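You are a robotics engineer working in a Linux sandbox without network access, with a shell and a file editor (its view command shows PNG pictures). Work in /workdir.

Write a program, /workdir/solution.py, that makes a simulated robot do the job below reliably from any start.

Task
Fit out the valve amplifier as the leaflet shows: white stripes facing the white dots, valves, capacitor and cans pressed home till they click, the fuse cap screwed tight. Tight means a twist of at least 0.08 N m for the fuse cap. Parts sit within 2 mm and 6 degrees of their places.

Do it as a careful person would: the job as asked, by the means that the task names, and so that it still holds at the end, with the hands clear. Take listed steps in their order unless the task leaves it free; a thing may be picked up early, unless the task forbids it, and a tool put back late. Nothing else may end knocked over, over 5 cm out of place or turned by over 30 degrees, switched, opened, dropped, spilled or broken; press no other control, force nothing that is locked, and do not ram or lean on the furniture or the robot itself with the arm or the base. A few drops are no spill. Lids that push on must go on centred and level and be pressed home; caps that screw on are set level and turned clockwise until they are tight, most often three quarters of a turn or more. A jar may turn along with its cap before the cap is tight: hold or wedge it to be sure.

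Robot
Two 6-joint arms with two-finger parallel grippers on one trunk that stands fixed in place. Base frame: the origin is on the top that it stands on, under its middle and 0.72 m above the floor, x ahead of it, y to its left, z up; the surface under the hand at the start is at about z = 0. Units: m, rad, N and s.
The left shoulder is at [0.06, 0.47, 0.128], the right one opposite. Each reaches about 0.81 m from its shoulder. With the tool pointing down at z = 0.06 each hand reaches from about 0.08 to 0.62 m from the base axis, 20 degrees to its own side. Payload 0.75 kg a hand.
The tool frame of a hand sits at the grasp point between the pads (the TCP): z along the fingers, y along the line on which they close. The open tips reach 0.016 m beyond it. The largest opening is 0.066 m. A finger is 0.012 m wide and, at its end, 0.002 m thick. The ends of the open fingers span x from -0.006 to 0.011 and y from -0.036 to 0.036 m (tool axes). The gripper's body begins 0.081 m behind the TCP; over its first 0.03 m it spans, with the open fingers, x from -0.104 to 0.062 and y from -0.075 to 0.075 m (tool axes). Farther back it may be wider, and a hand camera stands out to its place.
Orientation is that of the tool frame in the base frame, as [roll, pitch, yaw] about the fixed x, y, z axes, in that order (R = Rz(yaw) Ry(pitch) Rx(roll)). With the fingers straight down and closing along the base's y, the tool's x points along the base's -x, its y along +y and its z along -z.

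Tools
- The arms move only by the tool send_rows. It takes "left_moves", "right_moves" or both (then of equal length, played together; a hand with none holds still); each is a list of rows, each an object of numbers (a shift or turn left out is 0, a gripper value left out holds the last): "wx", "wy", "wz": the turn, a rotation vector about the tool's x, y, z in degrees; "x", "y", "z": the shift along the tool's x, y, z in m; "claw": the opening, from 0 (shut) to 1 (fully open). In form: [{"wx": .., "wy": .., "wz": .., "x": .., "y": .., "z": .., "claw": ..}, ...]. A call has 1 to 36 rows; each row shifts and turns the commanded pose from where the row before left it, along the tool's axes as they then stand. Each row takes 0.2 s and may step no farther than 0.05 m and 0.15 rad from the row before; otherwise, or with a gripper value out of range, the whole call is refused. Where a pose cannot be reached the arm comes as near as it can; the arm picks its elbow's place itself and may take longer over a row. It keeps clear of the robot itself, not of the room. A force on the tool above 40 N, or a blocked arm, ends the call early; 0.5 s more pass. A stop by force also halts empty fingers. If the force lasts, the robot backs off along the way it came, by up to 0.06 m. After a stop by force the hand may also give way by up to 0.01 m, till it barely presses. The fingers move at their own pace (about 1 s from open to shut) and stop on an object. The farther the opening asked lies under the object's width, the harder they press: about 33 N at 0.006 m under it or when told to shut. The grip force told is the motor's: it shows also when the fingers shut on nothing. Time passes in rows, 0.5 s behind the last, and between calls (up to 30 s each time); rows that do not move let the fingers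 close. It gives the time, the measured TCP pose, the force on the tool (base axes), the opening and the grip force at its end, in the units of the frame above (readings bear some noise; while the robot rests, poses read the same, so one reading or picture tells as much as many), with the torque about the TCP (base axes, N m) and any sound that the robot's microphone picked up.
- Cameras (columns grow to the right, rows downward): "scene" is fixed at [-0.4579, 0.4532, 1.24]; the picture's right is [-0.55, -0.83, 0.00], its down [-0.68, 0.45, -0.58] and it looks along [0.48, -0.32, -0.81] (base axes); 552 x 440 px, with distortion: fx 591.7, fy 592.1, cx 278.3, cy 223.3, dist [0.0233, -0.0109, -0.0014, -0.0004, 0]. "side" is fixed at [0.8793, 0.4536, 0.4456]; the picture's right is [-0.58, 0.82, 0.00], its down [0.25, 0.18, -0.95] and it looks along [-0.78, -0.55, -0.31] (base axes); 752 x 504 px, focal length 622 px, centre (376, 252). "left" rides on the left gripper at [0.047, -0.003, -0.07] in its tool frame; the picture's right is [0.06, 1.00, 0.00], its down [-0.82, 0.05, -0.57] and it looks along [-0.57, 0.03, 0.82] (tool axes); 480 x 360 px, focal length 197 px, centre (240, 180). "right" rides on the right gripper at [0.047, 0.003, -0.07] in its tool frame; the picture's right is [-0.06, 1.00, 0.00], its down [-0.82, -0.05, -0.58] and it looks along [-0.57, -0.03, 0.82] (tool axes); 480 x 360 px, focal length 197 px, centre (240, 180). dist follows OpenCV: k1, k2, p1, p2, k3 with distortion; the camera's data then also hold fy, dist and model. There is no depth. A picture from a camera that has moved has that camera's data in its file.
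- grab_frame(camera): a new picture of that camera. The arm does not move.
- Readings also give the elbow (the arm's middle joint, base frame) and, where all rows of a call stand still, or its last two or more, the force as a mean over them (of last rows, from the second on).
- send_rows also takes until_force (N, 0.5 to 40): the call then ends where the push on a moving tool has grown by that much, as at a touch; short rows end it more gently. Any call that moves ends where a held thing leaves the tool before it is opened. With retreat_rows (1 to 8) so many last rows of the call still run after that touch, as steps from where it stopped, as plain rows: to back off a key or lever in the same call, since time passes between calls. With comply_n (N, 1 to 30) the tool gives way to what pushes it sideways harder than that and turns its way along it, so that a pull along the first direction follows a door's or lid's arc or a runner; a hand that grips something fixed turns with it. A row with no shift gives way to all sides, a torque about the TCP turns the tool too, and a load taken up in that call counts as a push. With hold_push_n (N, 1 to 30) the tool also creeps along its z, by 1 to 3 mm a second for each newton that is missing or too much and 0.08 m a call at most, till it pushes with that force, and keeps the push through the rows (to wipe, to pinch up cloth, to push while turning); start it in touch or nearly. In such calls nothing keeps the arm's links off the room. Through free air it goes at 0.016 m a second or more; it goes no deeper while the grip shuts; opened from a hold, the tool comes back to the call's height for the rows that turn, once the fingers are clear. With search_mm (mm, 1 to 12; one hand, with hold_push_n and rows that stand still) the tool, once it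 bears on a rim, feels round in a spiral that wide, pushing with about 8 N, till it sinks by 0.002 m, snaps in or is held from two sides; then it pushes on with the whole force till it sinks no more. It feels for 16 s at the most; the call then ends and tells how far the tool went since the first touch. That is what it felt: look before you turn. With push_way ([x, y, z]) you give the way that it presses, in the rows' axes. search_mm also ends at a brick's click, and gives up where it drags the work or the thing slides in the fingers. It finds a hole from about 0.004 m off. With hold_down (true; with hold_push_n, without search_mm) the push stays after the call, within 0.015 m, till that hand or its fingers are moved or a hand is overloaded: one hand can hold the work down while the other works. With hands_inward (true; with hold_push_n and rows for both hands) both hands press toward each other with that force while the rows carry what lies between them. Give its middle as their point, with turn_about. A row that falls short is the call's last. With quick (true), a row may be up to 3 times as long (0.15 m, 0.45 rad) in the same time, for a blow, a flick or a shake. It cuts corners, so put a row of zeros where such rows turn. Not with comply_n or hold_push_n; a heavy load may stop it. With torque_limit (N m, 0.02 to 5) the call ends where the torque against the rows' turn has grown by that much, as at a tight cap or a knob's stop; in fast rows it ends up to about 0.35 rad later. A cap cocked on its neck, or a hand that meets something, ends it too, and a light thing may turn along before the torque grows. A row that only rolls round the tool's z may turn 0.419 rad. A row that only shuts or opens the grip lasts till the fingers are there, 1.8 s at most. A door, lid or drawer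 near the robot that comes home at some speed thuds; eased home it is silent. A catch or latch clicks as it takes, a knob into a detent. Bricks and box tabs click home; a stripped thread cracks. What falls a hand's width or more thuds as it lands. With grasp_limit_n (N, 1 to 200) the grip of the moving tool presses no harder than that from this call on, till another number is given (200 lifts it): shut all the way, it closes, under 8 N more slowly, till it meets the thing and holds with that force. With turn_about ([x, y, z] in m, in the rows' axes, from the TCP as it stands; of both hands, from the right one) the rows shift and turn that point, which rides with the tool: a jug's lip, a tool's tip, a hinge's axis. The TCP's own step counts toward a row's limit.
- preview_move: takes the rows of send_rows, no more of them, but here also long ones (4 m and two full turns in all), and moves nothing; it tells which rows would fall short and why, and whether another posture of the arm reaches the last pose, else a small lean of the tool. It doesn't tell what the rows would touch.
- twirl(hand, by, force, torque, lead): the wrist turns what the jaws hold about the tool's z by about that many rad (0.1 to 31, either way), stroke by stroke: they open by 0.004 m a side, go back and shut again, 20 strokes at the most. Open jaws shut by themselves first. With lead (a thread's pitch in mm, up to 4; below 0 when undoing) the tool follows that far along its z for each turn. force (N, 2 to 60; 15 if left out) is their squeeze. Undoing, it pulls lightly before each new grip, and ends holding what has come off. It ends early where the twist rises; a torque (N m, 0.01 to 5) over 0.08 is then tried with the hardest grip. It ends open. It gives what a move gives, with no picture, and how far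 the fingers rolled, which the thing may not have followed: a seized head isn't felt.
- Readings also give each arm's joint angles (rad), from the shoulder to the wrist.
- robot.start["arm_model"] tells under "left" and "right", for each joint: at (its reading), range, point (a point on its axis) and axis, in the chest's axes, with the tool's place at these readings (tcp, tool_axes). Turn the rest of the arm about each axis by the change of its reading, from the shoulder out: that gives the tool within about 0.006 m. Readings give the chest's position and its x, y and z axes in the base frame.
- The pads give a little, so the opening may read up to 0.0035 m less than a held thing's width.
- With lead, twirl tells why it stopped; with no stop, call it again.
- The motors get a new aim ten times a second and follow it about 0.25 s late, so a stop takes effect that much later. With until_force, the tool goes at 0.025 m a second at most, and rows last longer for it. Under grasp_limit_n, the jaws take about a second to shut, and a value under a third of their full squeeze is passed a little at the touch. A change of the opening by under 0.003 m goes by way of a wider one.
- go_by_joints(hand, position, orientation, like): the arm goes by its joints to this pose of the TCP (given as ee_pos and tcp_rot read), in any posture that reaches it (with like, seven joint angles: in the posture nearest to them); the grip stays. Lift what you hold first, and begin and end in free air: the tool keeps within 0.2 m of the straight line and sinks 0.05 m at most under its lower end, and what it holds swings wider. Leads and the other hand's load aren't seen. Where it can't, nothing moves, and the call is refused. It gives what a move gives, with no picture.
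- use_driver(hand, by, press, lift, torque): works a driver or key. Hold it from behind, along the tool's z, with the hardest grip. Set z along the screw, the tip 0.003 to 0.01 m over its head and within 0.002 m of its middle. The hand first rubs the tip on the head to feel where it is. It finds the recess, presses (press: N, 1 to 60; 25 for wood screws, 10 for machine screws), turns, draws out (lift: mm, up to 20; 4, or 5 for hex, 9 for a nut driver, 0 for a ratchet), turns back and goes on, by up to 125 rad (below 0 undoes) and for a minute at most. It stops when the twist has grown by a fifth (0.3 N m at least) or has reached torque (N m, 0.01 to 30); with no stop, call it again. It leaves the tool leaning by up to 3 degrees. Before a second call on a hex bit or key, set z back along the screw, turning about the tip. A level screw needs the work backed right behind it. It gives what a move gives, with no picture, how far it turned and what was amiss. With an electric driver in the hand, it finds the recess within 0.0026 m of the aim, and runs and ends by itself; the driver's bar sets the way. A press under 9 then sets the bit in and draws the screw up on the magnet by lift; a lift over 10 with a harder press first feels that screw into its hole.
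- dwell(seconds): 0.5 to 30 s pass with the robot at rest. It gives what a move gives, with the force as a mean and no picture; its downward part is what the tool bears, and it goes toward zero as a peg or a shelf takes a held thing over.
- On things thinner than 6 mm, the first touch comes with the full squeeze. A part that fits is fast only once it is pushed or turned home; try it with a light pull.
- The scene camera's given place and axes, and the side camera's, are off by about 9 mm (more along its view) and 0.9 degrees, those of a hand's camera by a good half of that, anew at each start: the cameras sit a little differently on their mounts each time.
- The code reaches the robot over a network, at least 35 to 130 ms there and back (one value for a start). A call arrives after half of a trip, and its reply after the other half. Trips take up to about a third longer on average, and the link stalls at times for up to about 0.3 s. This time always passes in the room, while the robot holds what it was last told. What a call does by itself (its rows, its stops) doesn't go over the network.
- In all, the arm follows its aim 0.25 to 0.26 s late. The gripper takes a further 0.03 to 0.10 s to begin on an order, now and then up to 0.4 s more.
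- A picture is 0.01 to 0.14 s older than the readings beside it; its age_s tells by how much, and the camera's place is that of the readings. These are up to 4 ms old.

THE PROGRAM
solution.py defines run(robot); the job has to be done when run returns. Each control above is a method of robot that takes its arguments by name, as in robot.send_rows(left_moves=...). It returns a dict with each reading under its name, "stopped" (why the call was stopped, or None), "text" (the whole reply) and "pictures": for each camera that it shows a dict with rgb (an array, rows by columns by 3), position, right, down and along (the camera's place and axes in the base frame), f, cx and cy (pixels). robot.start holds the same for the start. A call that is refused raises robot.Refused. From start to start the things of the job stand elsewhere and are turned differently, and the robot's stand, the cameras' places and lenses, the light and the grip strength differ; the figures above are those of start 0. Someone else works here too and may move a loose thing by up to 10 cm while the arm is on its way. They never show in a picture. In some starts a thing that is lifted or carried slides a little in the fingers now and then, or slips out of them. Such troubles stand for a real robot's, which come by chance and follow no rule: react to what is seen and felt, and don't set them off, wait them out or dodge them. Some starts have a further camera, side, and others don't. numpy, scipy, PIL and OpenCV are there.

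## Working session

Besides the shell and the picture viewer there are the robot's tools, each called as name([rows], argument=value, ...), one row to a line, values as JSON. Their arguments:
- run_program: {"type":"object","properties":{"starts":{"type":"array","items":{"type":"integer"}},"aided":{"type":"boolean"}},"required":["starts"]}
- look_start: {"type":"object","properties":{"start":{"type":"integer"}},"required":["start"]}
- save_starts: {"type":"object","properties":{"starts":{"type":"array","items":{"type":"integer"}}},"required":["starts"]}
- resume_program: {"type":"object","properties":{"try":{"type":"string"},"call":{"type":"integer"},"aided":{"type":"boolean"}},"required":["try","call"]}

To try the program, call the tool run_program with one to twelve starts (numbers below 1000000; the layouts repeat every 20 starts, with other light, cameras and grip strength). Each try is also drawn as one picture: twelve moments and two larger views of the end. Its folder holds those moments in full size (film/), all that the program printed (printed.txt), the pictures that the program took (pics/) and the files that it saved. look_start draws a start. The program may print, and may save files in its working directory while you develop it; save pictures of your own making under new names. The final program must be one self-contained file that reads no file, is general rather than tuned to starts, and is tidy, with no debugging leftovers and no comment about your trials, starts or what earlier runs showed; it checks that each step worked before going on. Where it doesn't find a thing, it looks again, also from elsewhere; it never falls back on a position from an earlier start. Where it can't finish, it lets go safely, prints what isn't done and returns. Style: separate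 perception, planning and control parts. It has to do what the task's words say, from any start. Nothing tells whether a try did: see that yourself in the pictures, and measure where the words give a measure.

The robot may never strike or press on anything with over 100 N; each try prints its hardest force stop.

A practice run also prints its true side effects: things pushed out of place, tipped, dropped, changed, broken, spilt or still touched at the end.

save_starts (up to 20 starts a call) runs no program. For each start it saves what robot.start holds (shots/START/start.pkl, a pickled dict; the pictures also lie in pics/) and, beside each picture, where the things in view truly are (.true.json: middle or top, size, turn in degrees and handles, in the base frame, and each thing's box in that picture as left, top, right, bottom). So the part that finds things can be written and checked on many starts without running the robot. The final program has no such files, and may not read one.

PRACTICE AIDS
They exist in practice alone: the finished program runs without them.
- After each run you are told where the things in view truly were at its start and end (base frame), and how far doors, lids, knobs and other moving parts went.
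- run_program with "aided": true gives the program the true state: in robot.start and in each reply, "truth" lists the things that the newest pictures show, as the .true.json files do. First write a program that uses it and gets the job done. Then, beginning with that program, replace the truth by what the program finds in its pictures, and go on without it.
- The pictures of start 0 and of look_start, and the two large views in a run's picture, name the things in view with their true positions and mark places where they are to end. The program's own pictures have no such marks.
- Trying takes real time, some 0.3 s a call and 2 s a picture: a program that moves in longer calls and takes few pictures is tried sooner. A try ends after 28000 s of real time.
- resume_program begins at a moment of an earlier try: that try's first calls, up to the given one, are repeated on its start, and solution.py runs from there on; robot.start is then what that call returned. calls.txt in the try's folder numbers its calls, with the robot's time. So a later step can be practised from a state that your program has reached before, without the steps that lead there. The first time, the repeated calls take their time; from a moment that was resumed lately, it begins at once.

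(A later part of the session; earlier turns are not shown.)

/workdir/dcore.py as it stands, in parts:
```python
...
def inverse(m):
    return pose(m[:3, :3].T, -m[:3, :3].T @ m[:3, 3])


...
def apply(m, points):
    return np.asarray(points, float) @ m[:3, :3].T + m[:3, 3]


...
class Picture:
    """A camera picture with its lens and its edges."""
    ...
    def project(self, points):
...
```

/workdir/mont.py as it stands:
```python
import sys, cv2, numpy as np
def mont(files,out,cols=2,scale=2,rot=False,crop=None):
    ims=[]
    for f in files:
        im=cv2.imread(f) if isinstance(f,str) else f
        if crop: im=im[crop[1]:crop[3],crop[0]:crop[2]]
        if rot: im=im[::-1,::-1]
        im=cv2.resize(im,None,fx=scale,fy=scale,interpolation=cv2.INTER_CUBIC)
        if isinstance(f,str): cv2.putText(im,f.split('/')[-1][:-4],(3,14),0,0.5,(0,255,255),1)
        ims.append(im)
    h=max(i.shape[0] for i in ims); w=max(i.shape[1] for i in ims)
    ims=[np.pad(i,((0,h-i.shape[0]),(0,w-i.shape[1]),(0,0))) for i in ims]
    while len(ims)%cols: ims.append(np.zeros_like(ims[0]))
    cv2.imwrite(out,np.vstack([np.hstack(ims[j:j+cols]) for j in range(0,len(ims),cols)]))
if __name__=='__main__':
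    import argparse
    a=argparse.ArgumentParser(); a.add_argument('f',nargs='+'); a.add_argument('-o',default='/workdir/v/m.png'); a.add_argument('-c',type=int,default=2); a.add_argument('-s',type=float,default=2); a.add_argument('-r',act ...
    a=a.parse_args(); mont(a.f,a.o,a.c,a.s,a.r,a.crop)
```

```bash
cd /workdir; cut -c1-260 runs/007_start0/printed.txt | head -150; ls runs/007_start0 | tr '\n' ' '
```

```text
calib 0.9554043188167385 mm [-0.2  2.  -5.6] deg [ 0.   0.  -0.2]
chassis 0.8250141811584943
large 0.6894432789224754
calib 0.9315508475986 mm [ 1.9 -2.9 -0.2] deg [ 0.1 -0.  -0. ]
chassis 0.7664566854455792
small 0.6703927278954089
== 0 rectifier
  reach [ 0.9 -0.5 -4. ]
  look over 0.72 mm [ 0.4 -1.7  2.8] deg [-0.1 -1.  -0.3] part 0.69/63 mm [0.  0.1 0. ] deg [-0. -0. -0.]
  reach [ 0.7 -0.4  1.8]
  reach [-1.5  1.3 -1.5]
  look at 0.76 mm [-0.4 -1.  -0.7] deg [-0.3  0.4  0. ] part 0.60/63 mm [-0.  -0.2  0. ] deg [ 0.  0. -0.]
  reach [ 0.5 -0.8  1.8] [ 1.  -1.2  1.8] [ 1.5 -1.1  1.5] [-0.  -0.2 -0.4]
  grip w 37.1 F [-3.1  2.5  0.1] None | 
  look gripped 0.72 mm [-0.1 -0.2  0.2] deg [ 0.   0.  -0.1] part 0.69/59 mm [0.6 0.4 0. ] deg [-0.  0.  0.]
  in hand mm [ 0.3 -0.2 -0.4] deg [-0.2 -0.1  0. ]
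  lift w 37.1 F [ 1.1 -0.4 -5.2] None | 
  look lifted 0.78 mm [ 0.4  0.7 -0.3] deg [ 0.2 -0.   0.1] part 0.69/63 mm [-0.3 -0.1 -0. ] deg [ 0.1  0.5 -0. ]
  carry w 37.1 F [-3.9  8.6 -5.2] None | 
  reach [0.  2.7 2.7]
  look high 0.81 mm [ 1.2 -3.2  2.1] deg [-0.6 -0.2 -0.4] part 0.80/64 mm [ 0.1 -1.1  0.6] deg [-2.5 -0.7  0. ]
  reach [-1.2 -0.8  7.1] [-0.4 -1.   3.5] [ 0.1 -1.6  0.6]
  look low 0.81 mm [-0.5 -0.7  0.3] deg [-0.2  0.  -0. ] part 0.79/64 mm [ 0.  -0.1  0.4] deg [ 0. -0.  0.]
  reach [-0.4  2.6 -5.9] [ 0.9  0.6 -0.2] [ 0.2 -0.5  0.6]
  look low2 0.81 mm [ 0.2 -0.1  0.1] deg [-0.1 -0.1 -0. ] part 0.79/64 mm [-0.  -0.   0.4] deg [0.1 0.  0. ]
  foot mm [-0.2 -0.6 14.3] deg [-0.  -0.2 -0.1]
  push4 w 37.1 F [ 0.  -0.9  2.9] None | 
  foot mm [ 0.4 -0.7  5.7] deg [ 0.  -0.7 -0. ]
  push8 w 37.1 F [-0.7  2.1  6.5] None | heard: snap
  foot mm [1.2 1.1 1.3] deg [ 0.4 -1.1 -0.2]
  look push8 0.80 mm [ 0.  -0.3 -0.1] deg [-0.1  0.1 -0. ] part 0.75/64 mm [-1.2 -2.5  0.3] deg [-2.6  1.1  0. ]
  foot mm [-0.1 -1.2  1.7] deg [-2.1 -0.  -0.2]
  push15 w 37.0 F [-1.4  2.3 16.7] None | 
  foot mm [ 0.2 -0.9  1.6] deg [-1.9 -0.3 -0.2]
  push25 w 37.0 F [-4.7  9.2 26.2] None | 
  foot mm [ 1.1 -0.8  1.4] deg [-1.7 -1.  -0.4]
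  look push25 0.81 mm [ 0.3 -0.4  0.2] deg [-0.1 -0.1 -0. ] part 0.78/64 mm [-1.  -0.6  0.2] deg [-0.7  0.9  0. ]
  foot mm [-0.1 -1.2  1.6] deg [-2.3  0.1 -0.3]
  open w 46.8 F [-2.   2.3 -1.3] None | 
  look done 0.80 mm [-0.3  0.8 -0. ] deg [0.1 0.1 0. ] part 0.72/49 mm [ 0.   0.1 -0. ] deg [ 0. -0.  0.]
  truth [('rectifier valve', [0.236, 0.048, 0.106], -98.0, 0, [0.057, 0.155])]
== 1 output valve
  reach [-4.9  1.1 -4.1] [0.3 0.2 3.4]
  look over 0.80 mm [ 1.5 -0.5 -1.3] deg [ 0.1 -0.5 -0.1] part 0.70/59 mm [ 0.1 -0.2  0. ] deg [-0.  0. -0.]
  reach [ 0.7 -0.8 -1.5]
  reach [-1.2  2.  -1.2]
  look at 0.71 mm [-0.3 -1.1 -0.2] deg [-0.1 -0.1 -0.1] part 0.67/63 mm [0.  0.3 0. ] deg [-0.  0. -0.]
  reach [0.5 0.2 1.3]
  grip w 28.1 F [ 0.8 -1.6  5. ] None | 
  look gripped 0.72 mm [-0.1 -0.3  0.5] deg [-0.1  0.   0. ] part 0.68/51 mm [0.1 0.  0. ] deg [-0. -0. -0.]
  in hand mm [-0.2  0.3  1.7] deg [0.1 0.  0.2]
  lift w 28.1 F [ 0.8  0.1 -5.1] None | 
  look lifted 0.82 mm [-1.4 -1.2 -0.1] deg [-0.   0.   0.4] part 0.74/53 mm [-0.2 -0.9  0.3] deg [-1.9  0.2 -0. ]
  carry w 28.1 F [-2.   4.8 -1. ] None | 
  reach [-0.7 -0.4 10.4]
  look high 0.76 mm [ 0.   0.2 -1.8] deg [0.5 0.  0.1] part 0.86/53 mm [-0.  -0.1  0.2] deg [-0.1  0.  -0. ]
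  reach [-0.5  0.9 -0.4]
  look low 0.78 mm [ 0.3 -0.6  0.5] deg [-0.1 -0.1  0. ] part 0.88/53 mm [-0.1 -0.1  0.3] deg [ 0.1  0.  -0. ]
  reach [0.4 0.6 0.4] [0.5 0.5 0.2] [ 1.5 -0.5  0.2] [ 1.4 -0.5 -0.1] [-0.5  0.  -2.8] [-0.4  1.4 -2.8] [-1.3 -0.7  0.4] [-1.2 -1.2  0.4]
  look low2 0.78 mm [-0.5  0.1  0.1] deg [-0.  0. -0.] part 0.84/53 mm [ 0.1 -0.   0.1] deg [ 0.  -0.1 -0. ]
  foot mm [-0.9  0.9 14.2] deg [ 0.2 -0.1  0.2]
  push4 w 28.1 F [-0.4  0.4  3.9] None | 
  foot mm [ 0.4 -1.2  2.1] deg [ 0.2 -0.4  0.1]
  push8 w 28.5 F [ 1.3 -1.1 10.3] None | heard: snap
  foot mm [0.6 1.  0.9] deg [ 0.3 -0.8  0.3]
  look push8 0.76 mm [-0.2 -0.7 -0.2] deg [-0.1 -0.  -0. ] part 0.81/53 mm [-0.4 -2.1  0. ] deg [-1.6  0.2 -0. ]
  foot mm [ 0.4 -0.5  1.1] deg [-1.2 -0.7  0.3]
  push15 w 28.5 F [-0.2  2.  16.5] None | 
  foot mm [ 0.8 -0.1  1. ] deg [-0.9 -1.1  0.3]
  push25 w 28.6 F [-2.8  9.5 25.9] None | 
  foot mm [1.7 0.2 0.9] deg [-0.6 -1.7  0.2]
  look push25 0.75 mm [ 0.2  0.  -0. ] deg [ 0.  -0.1  0. ] part 0.80/54 mm [-1.1 -0.7  0.3] deg [-0.4  0.8 -0. ]
  foot mm [ 0.5 -0.5  1.2] deg [-1.1 -0.9  0.2]
  open w 40.7 F [ 1.  -1.5  0.2] None | 
  look done 0.75 mm [0.4 0.6 0. ] deg [0.  0.1 0. ] part 0.64/49 mm [0.  0.5 0. ] deg [-0. -0. -0.]
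  truth [('output valve', [0.228, -0.008, 0.103], -98.0, 0, [0.057, 0.148]), ('output valve', [0.208, 0.322, 0.056], -65.0, 0, [0.01, 0.101])]
== 3 capacitor
  reach [-3.1  6.1 -8.6] [0.4 1.1 1.9]
  look over 0.75 mm [ 1.7 -2.3  1.9] deg [-0.1 -0.2  0.1] part 0.68/138 mm [-0. -0.  0.] deg [ 0.  0. -0.]
  reach [-1.1 -1.5 -0.3] [ 0.7 -0.1  0.8]
  reach [ 0.1  1.4 -0.7]
  look at 0.70 mm [-0.7 -0.5 -0. ] deg [ 0.   0.1 -0.1] part 0.59/138 mm [ 0. -0.  0.] deg [0. 0. 0.]
  reach [-0.4  0.9  0.3] [-0.3 -0.7  1.2]
  grip w 33.6 F [ 1.3 -2.9  4.9] None | 
  look gripped 0.60 mm [ 0.  -0.3 -0.2] deg [-0.2 -0.2  0.1] part 0.56/87 mm [-1.4 -0.1  0. ] deg [ 0. -0. -0.]
  in hand mm [ 0.1 -0.   1.4] deg [ 0.2 -0.3  0.3]
  lift w 33.6 F [-0.7 -1.4 -6.1] None | 
  look lifted 0.70 mm [0.1 0.4 0.2] deg [0.1 0.1 0.1] part 0.64/88 mm [-0.1  0.2  0.7] deg [ 0.7  0.2 -0. ]
  carry w 33.6 F [-1.5  7.6 -4.5] None | 
  reach [-0.7  1.5 -5.8]
  look high 0.69 mm [0.4 0.3 2.8] deg [ 0.2 -0.1 -0. ] part 0.69/87 mm [-0.  -0.   0.1] deg [-0. -0.  0.]
  reach [ 0.7 -0.4  2.3]
  look low 0.67 mm [-0.4 -0.3 -0.2] deg [0.1 0.1 0. ] part 0.69/86 mm [ 0.2  0.1 -0. ] deg [ 0.1 -0.2 -0. ]
  reach [-0.4 -0.5  2.4] [-0.2 -1.1  2.6] [-0.1 -1.3  2.5] [ 0.1  1.6 -0.8] [ 0.1  1.7 -0.8] [-0.5  1.5 -1. ] [ 0.2 -0.7  2.5] [-0.5 -1.   2.4]
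  look low2 0.67 mm [-0.2 -0.4  0.1] deg [-0.  0.  0.] part 0.64/88 mm [ 0.7 -1.5  0.2] deg [-1.5 -0.8 -0. ]
  foot mm [-0.4 -0.8 13. ] deg [-1.4 -0.5  0. ]
  push4 w 33.6 F [ 0.4 -0.2  6.3] None | 
  foot mm [ 0.8 -1.4  8.4] deg [-1.2 -1.1  0. ]
  push8 w 33.6 F [-0.6  1.4 10. ] None | 
  foot mm [ 0.5 -1.4  6. ] deg [-1.1 -1.3 -0. ]
  look push8 0.68 mm [-0.3 -0.2  0.1] deg [ 0.  -0.1 -0.1] part 0.68/80 mm [-0.6  0.9 -0.1] deg [0.8 0.6 0. ]
  foot mm [ 0.2 -0.3  5.8] deg [-0.3 -0.6  0. ]
  push15 w 33.6 F [-1.7  5.7 19.5] None | heard: snap
  foot mm [ 0.8 -0.4  0.8] deg [-0.1 -1.   0.1]
  push25 w 33.7 F [-2.4 10.6 26.4] None | 
  foot mm [ 1.3 -0.  -1.1] deg [ 0.  -1.4 -0. ]
  look push25 0.67 mm [ 0.3 -0.2 -0.1] deg [ 0.  -0.  -0.1] part 0.66/75 mm [-0.7 -0.1  1.8] deg [ 0.1  1.3 -0. ]
  foot mm [0.3 0.  0.7] deg [ 0.1 -0.1  0. ]
  open w 42.8 F [-0.2  0.  -0.2] None | 
  look done 0.68 mm [-0.2  0.2 -0.1] deg [-0.1  0.1  0.1] part 0.63/122 mm [ 0.1 -0.   0. ] deg [-0. -0.  0.]
  truth [('smoothing capacitor', [0.16, 0.067, 0.085], -98.0, 0, [0.056, 0.114])]
== 4 fuse
  reach [-0.8  7.9 -5.8] [ 2.3 -0.5  4.2]
  look over 0.72 mm [ 1.4 -2.3  0.8] deg [-0.3 -0.1  0. ] part 0.73/28 mm [0.  0.9 0. ] deg [-0. -0. -0.]
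  reach [-1.8 -0.1 -3.1] [-1.9 -0.5 -0.2] [-0.4 -0.6  0.2]
  reach [ 0.3  1.4 -0. ]
  look at 0.74 mm [-0.2 -0.2 -0.1] deg [ 0.  -0.1 -0.1] part 0.74/28 mm [-0.  -0.1 -0. ] deg [-0.  0.  0.]
  reach [ 0.7 -1.8  2.8] [-0.1 -1.9  1.8] [ 0.  -1.7  1.4] [-0.1 -1.1  0.2] [-0.4  0.  -0.9]
  grip w 4.9 F [ 0.2 -2.  -0.3] None | 
  look gripped 0.70 mm [-0.3  0.  -0. ] deg [-0.1 -0.   0. ] part 0.98/2 mm [ 0.2 -0.7 -0. ] deg [ 0.  0. -0.]
  in hand mm [-0.7 -0.9 -1.1] deg [ 0.  0. -0.]
  lift w 4.9 F [ 0.6 -0.2 -4.8] None | 
  look lifted 0.75 mm [0.4 0.7 0.4] deg [ 0.1 -0.  -0. ] part 0.98/11 mm [ 0.4  0.3 -0. ] deg [ 0.6 -0.1  0. ]
  carry w 4.9 F [-0.3  6.2 -3.8] None | 
  reach [-1.1  2.5 -6. ]
  look high 0.72 mm [0.6 1.8 1.3] deg [ 0.1 -0.1 -0.1] part 0.98/10 mm [0.1 0.  0. ] deg [-0.  0.  0.]
  reach [ 1.3  1.  -0.8] [1.2 0.4 0.6]
  look low 0.68 mm [-0.7 -0.6  0.3] deg [-0.   0.1  0. ] part 0.99/10 mm [ 0.  0. -0.] deg [ 0.1 -0.  -0. ]
  reach [-0.9 -0.5 -0. ] [-0.9 -0.2  1.1] [0.8 0.5 1.5] [0.9 0.3 1.6] [-0.6 -0.2  1.5] [-0.5 -0.3  1.5] [-0.4 -1.   1.4] [ 1.4 -1.2  1.4]
  look low2 0.65 mm [ 0.1 -0.1 -0.3] deg [ 0.  -0.  -0.1] part 0.98/10 mm [-0.  0. -0.] deg [ 0.2 -0.2 -0. ]
  foot mm [-1.3 -1.7 21. ] deg [-0.2  0.2  0.2]
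  push4 w 4.9 F [-0.4  0.3  2.8] None | 
  foot mm [ 0.7 -0.1 16.2] deg [ 0.3 -0.5  0.2]
  push8 w 4.9 F [-0.1  3.8 16.5] None | 
  foot mm [ 0.6 -0.4 -1.6] deg [ 0.3 -0.5  0.2]
  look push8 0.60 mm [-0.3 -0.3  0. ] deg [ 0.1  0.  -0.1] part 1.00/2 mm [-0.3 -0.1 -0. ] deg [ 0.  -0.1 -0. ]
  foot mm [ 0.6 -0.2 -1.7] deg [ 0.3 -0.6  0.3]
  push15 w 4.9 F [-0.6  3.7 18.1] None | 
  foot mm [ 0.7 -0.1 -1.7] deg [ 0.3 -0.7  0.3]
  push25 w 5.0 F [-3.1 10.8 25.6] None | 
  foot mm [ 0.8  0.8 -4.2] deg [ 0.6 -1.1  0.3]
  look push25 0.60 mm [ 0.6  0.1 -0.3] deg [ 0.1 -0.2  0. ] part 0.79/4 mm [-0.3  0.7  0.2] deg [-0.7 -0.1  0. ]
  foot mm [ 0.   1.4 -3.3] deg [-0.1 -1.   0.3]
  open w 13.9 F [-0.6  4.2 -0.5] None | 
  look done 0.61 mm [ 0.1 -0.   0.5] deg [-0.  -0.1 -0. ] part 0.73/22 mm [ 0.4 -1.1 -0. ] deg [ 0. -0. -0.]
  truth [('ceramic fuse', [0.169, 0.128, 0.072], -98.0, 0, [0.056, 0.088]), ('fuse cap', [0.14, 0.321, 0.022], -90.0, 0, [0.009, 0.035])]
== 6 preamp valve
  reach [-1.7 -3.3 -2.3] [-0.7 -0.5 -0. ]
  look over 0.62 mm [-0.2 -9.9  3. ] deg [-1.   1.2  0.3] part 0.51/40 mm [ 0.1  0.1 -0. ] deg [-0.  0.  0.]
  reach [-1.4  1.5  1.6] [0.4 0.1 1.2]
calls.txt film film.png log.pkl o001_over.jpg o002_at.jpg o003_gripped.jpg o004_lifted.jpg o005_high.jpg o006_low.jpg o007_low2.jpg o008_push8.jpg o009_push25.jpg o010_done.jpg o011_over.jpg o012_at.jpg o013_gripped.jpg o014_lifted.jpg o015_high.jpg o016_low.jpg o017_low2.jpg o018_push8.jpg o019_push25.jpg o020_done.jpg o021_over.jpg o022_at.jpg o023_gripped.jpg o024_lifted.jpg o025_high.jpg o026_low.jpg o027_low2.jpg o028_push8.jpg o029_push25.jpg o030_done.jpg o031_over.jpg o032_at.jpg o033_gripped.jpg o034_lifted.jpg o035_high.jpg o036_low.jpg o037_low2.jpg o038_push8.jpg o039_push25.jpg o040_done.jpg o041_over.jpg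 o042_at.jpg o043_gripped.jpg o044_lifted.jpg o045_high.jpg o046_low.jpg o047_low2.jpg o048_push8.jpg o049_push25.jpg o050_done.jpg o051_over.jpg o052_at.jpg o053_gripped.jpg o054_lifted.jpg o055_high.jpg o056_low.jpg o057_low2.jpg o058_push8.jpg o059_push25.jpg o060_done.jpg pics printed.txt solution.py 
```

View /workdir/runs/007_start0/film.png

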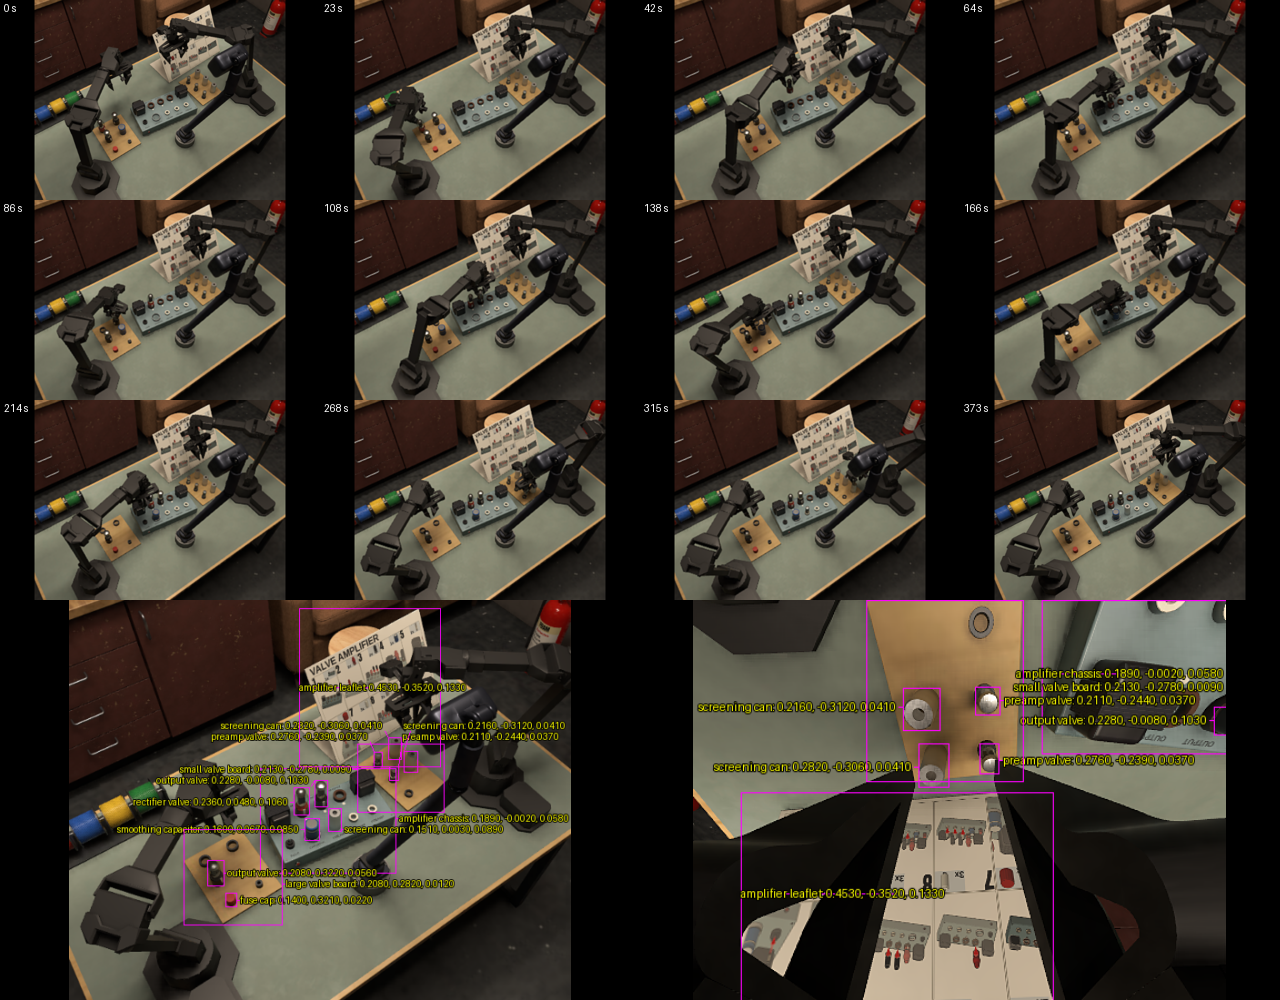

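```bash
cd /workdir; cut -c1-220 runs/007_start0/printed.txt | sed -n 151,182p; cd runs/007_start0; python3 ../../mont.py o007_low2.jpg o017_low2.jpg o027_low2.jpg o037_low2.jpg o047_low2.jpg o057_low2.jpg --crop 230 80 730 640 -c 3 -s 1.2 -o ../../v/a.png
```

```text
  reach [-1.2 -2.7 -5.2]
  look at 0.59 mm [ 1.4 -0.3  0.5] deg [-0.  -0.1 -0. ] part 0.49/41 mm [-0.   0.1 -0. ] deg [-0. -0. -0.]
  reach [-0.8  0.1  1.6] [-0.   0.7  1.7]
  grip w 19.7 F [-0.4  0.2 -0.8] None | 
  look gripped 0.54 mm [ 0.4 -0.1 -0.2] deg [-0.1  0.   0. ] part 0.50/19 mm [ 0.2 -0.1  0. ] deg [0. 0. 0.]
  in hand mm [-0.4  0.   1.6] deg [-0.1  0.4 -0.1]
  lift w 19.7 F [ 1.2  0.3 -4.8] None | 
  look lifted 0.60 mm [ 1.6 -0.8 -0.1] deg [ 0.  -0.1  1.1] part 0.55/20 mm [0.2 0.2 0.5] deg [0.6 0.  0. ]
  carry w 19.7 F [ -2.2 -11.7  -4.5] None | 
  reach [ 1.9 -0.4  9.3]
  look high 0.62 mm [ 4.  -8.1  0.1] deg [-1.   0.4  0.6] part 0.68/19 mm [-0.3  0.1  0.2] deg [0.2 0.  0. ]
  reach [1.  2.3 2.4] [0.5 1.8 2.1] [-0.6 -0.8 -2.4]
  look low 0.62 mm [0.8 0.4 0.4] deg [ 0.1  0.  -0.1] part 0.49/19 mm [0.1 0.1 0.2] deg [0.3 0.  0. ]
  reach [-0.4 -1.1 -2.4] [-1.9 -0.4 -2.7] [-1.6  0.7 -1.5] [-1.   0.8 -2.4] [ 1.1 -0.5 -0.3] [ 0.4 -2.4 -0.5] [ 0.6 -1.5  0.1] [0.9 0.4 2.4]
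  look low2 0.58 mm [0.3 0.1 0.2] deg [ 0.  0. -0.] part 0.48/19 mm [-0.1  0.   0. ] deg [ 0.  0. -0.]
  foot mm [ 0.4 -0.8  7. ] deg [-0.1 -0.3 -0.1]
  push4 w 19.7 F [-0.1 -0.7  5.9] None | heard: snap
  foot mm [-0.4  0.1  0.3] deg [-0.1  0.5 -0.2]
  push8 w 19.7 F [0.2 0.7 8.4] None | 
  foot mm [-0.5 -0.1  0.3] deg [-0.1  0.5 -0.2]
  look push8 0.59 mm [ 0.  -0.1 -0.1] deg [ 0.   0.1 -0. ] part 0.58/18 mm [-0.2 -1.2 -0.3] deg [ 1.4 -0.1 -0. ]
  foot mm [-0.8 -1.2  0.1] deg [ 1.2  0.3 -0.2]
  push15 w 19.7 F [-0.7 -2.4 16.4] None | 
  foot mm [-1.  -1.1  0.1] deg [ 1.4  0.7 -0.1]
  push25 w 19.5 F [-2.8 -8.5 25.8] None | 
  foot mm [-1.3 -1.1 -0. ] deg [ 1.4  1.3 -0.1]
  look push25 0.59 mm [0.1 0.2 0.2] deg [ 0.1 -0.   0.1] part 0.66/18 mm [-0.3 -0.1 -0.1] deg [-0.2 -0.1 -0. ]
  foot mm [-1.7 -1.3 -0.1] deg [ 1.   1.3 -0.2]
  open w 28.7 F [-0.7  0.3  0.5] None | 
  look done 0.60 mm [-0.5 -0.2 -0.2] deg [-0.1 -0.1 -0. ] part 0.54/32 mm [-0.4  0.1 -0. ] deg [-0. -0.  0.]
  truth [('preamp valve', [0.151, 0.003, 0.086], -98.0, 0, [0.059, 0.112]), ('preamp valve', [0.211, -0.244, 0.037], -86.0, 0, [0.01, 0.063]), ('preamp valve', [0.276, -0.239, 0.037], -86.0, 0, [0.01, 0.063])]
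== 9 can
```

View /workdir/v/a.png

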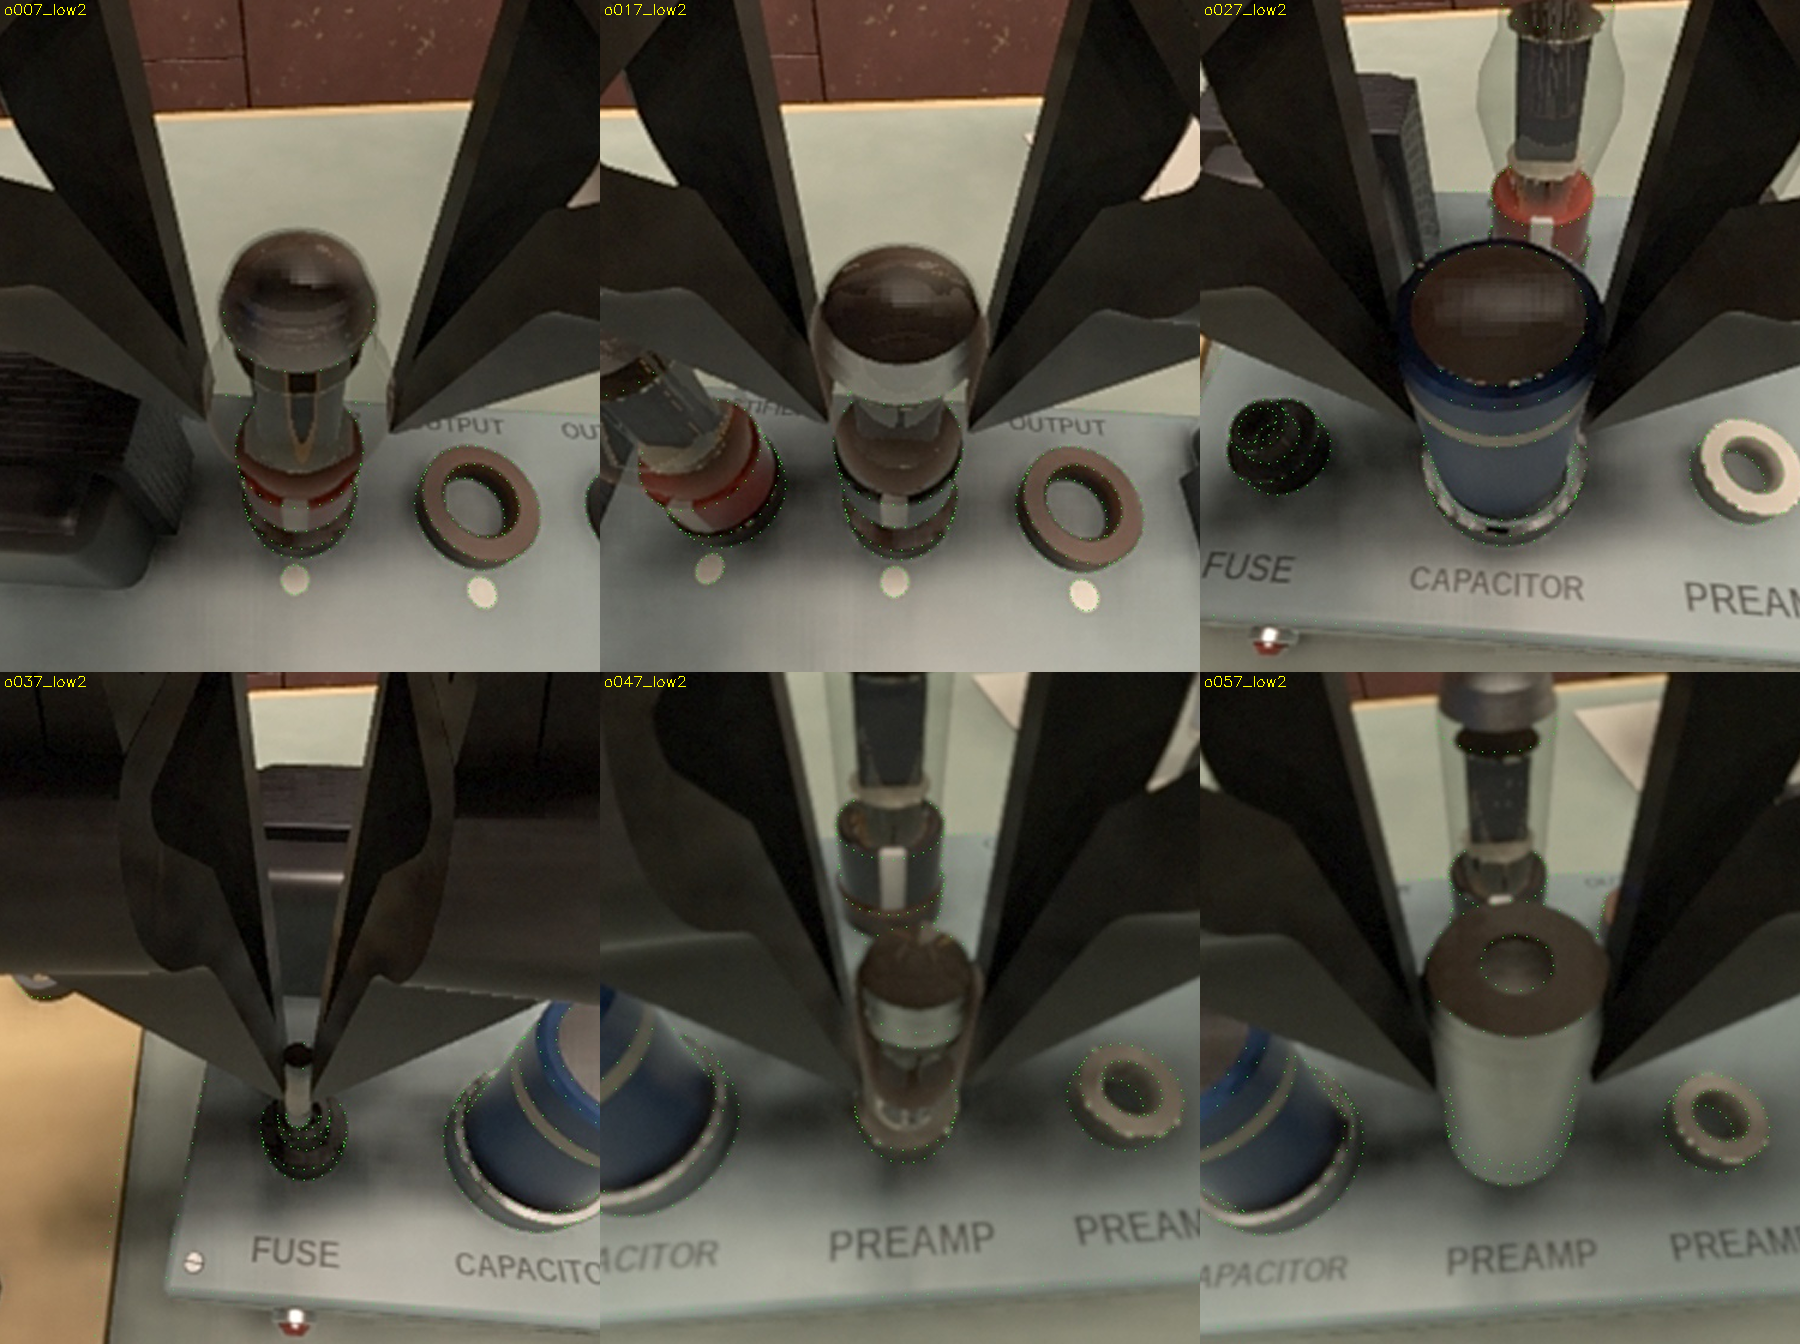

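```bash
cd /workdir; cat > v1.py <<'E'
from dcore import *
import glob, mont, json
s,LOG=pickle.load(open('runs/007_start0/log.pkl','rb'))
fs=sorted(glob.glob('runs/007_start0/pics/*side.png'))[1:]; out=[]
pic=Picture(s['pictures']['side'])
for f,l in zip(fs,[l for l in LOG if l['tag']=='high']):
    X=l['part'][:3,3].copy(); X[2]=0.19; u=pic.project(apply(inverse(pic.given_pose),X)).astype(int)
    im=cv2.imread(f); im=((im/255.)**.6*255).astype(np.uint8); out.append(cv2.resize(im[max(u[1]-70,0):u[1]+50,u[0]-30:u[0]+30],None,fx=5,fy=5,interpolation=cv2.INTER_CUBIC))
mont.mont(out,'v/a.png',6,1)
out=[]
for i in (40,41,50,51,59,30):
    l=LOG[i]; im=l['d']['rgb'][::-1,::-1,::-1]; im=((im/255.)**.6*255).astype(np.uint8); out.append(cv2.resize(im[130:330,170:310],None,fx=4,fy=4,interpolation=cv2.INTER_CUBIC))
mont.mont(out,'v/b.png',3,1)
E
python3 v1.py
```

```text
(no output)
```

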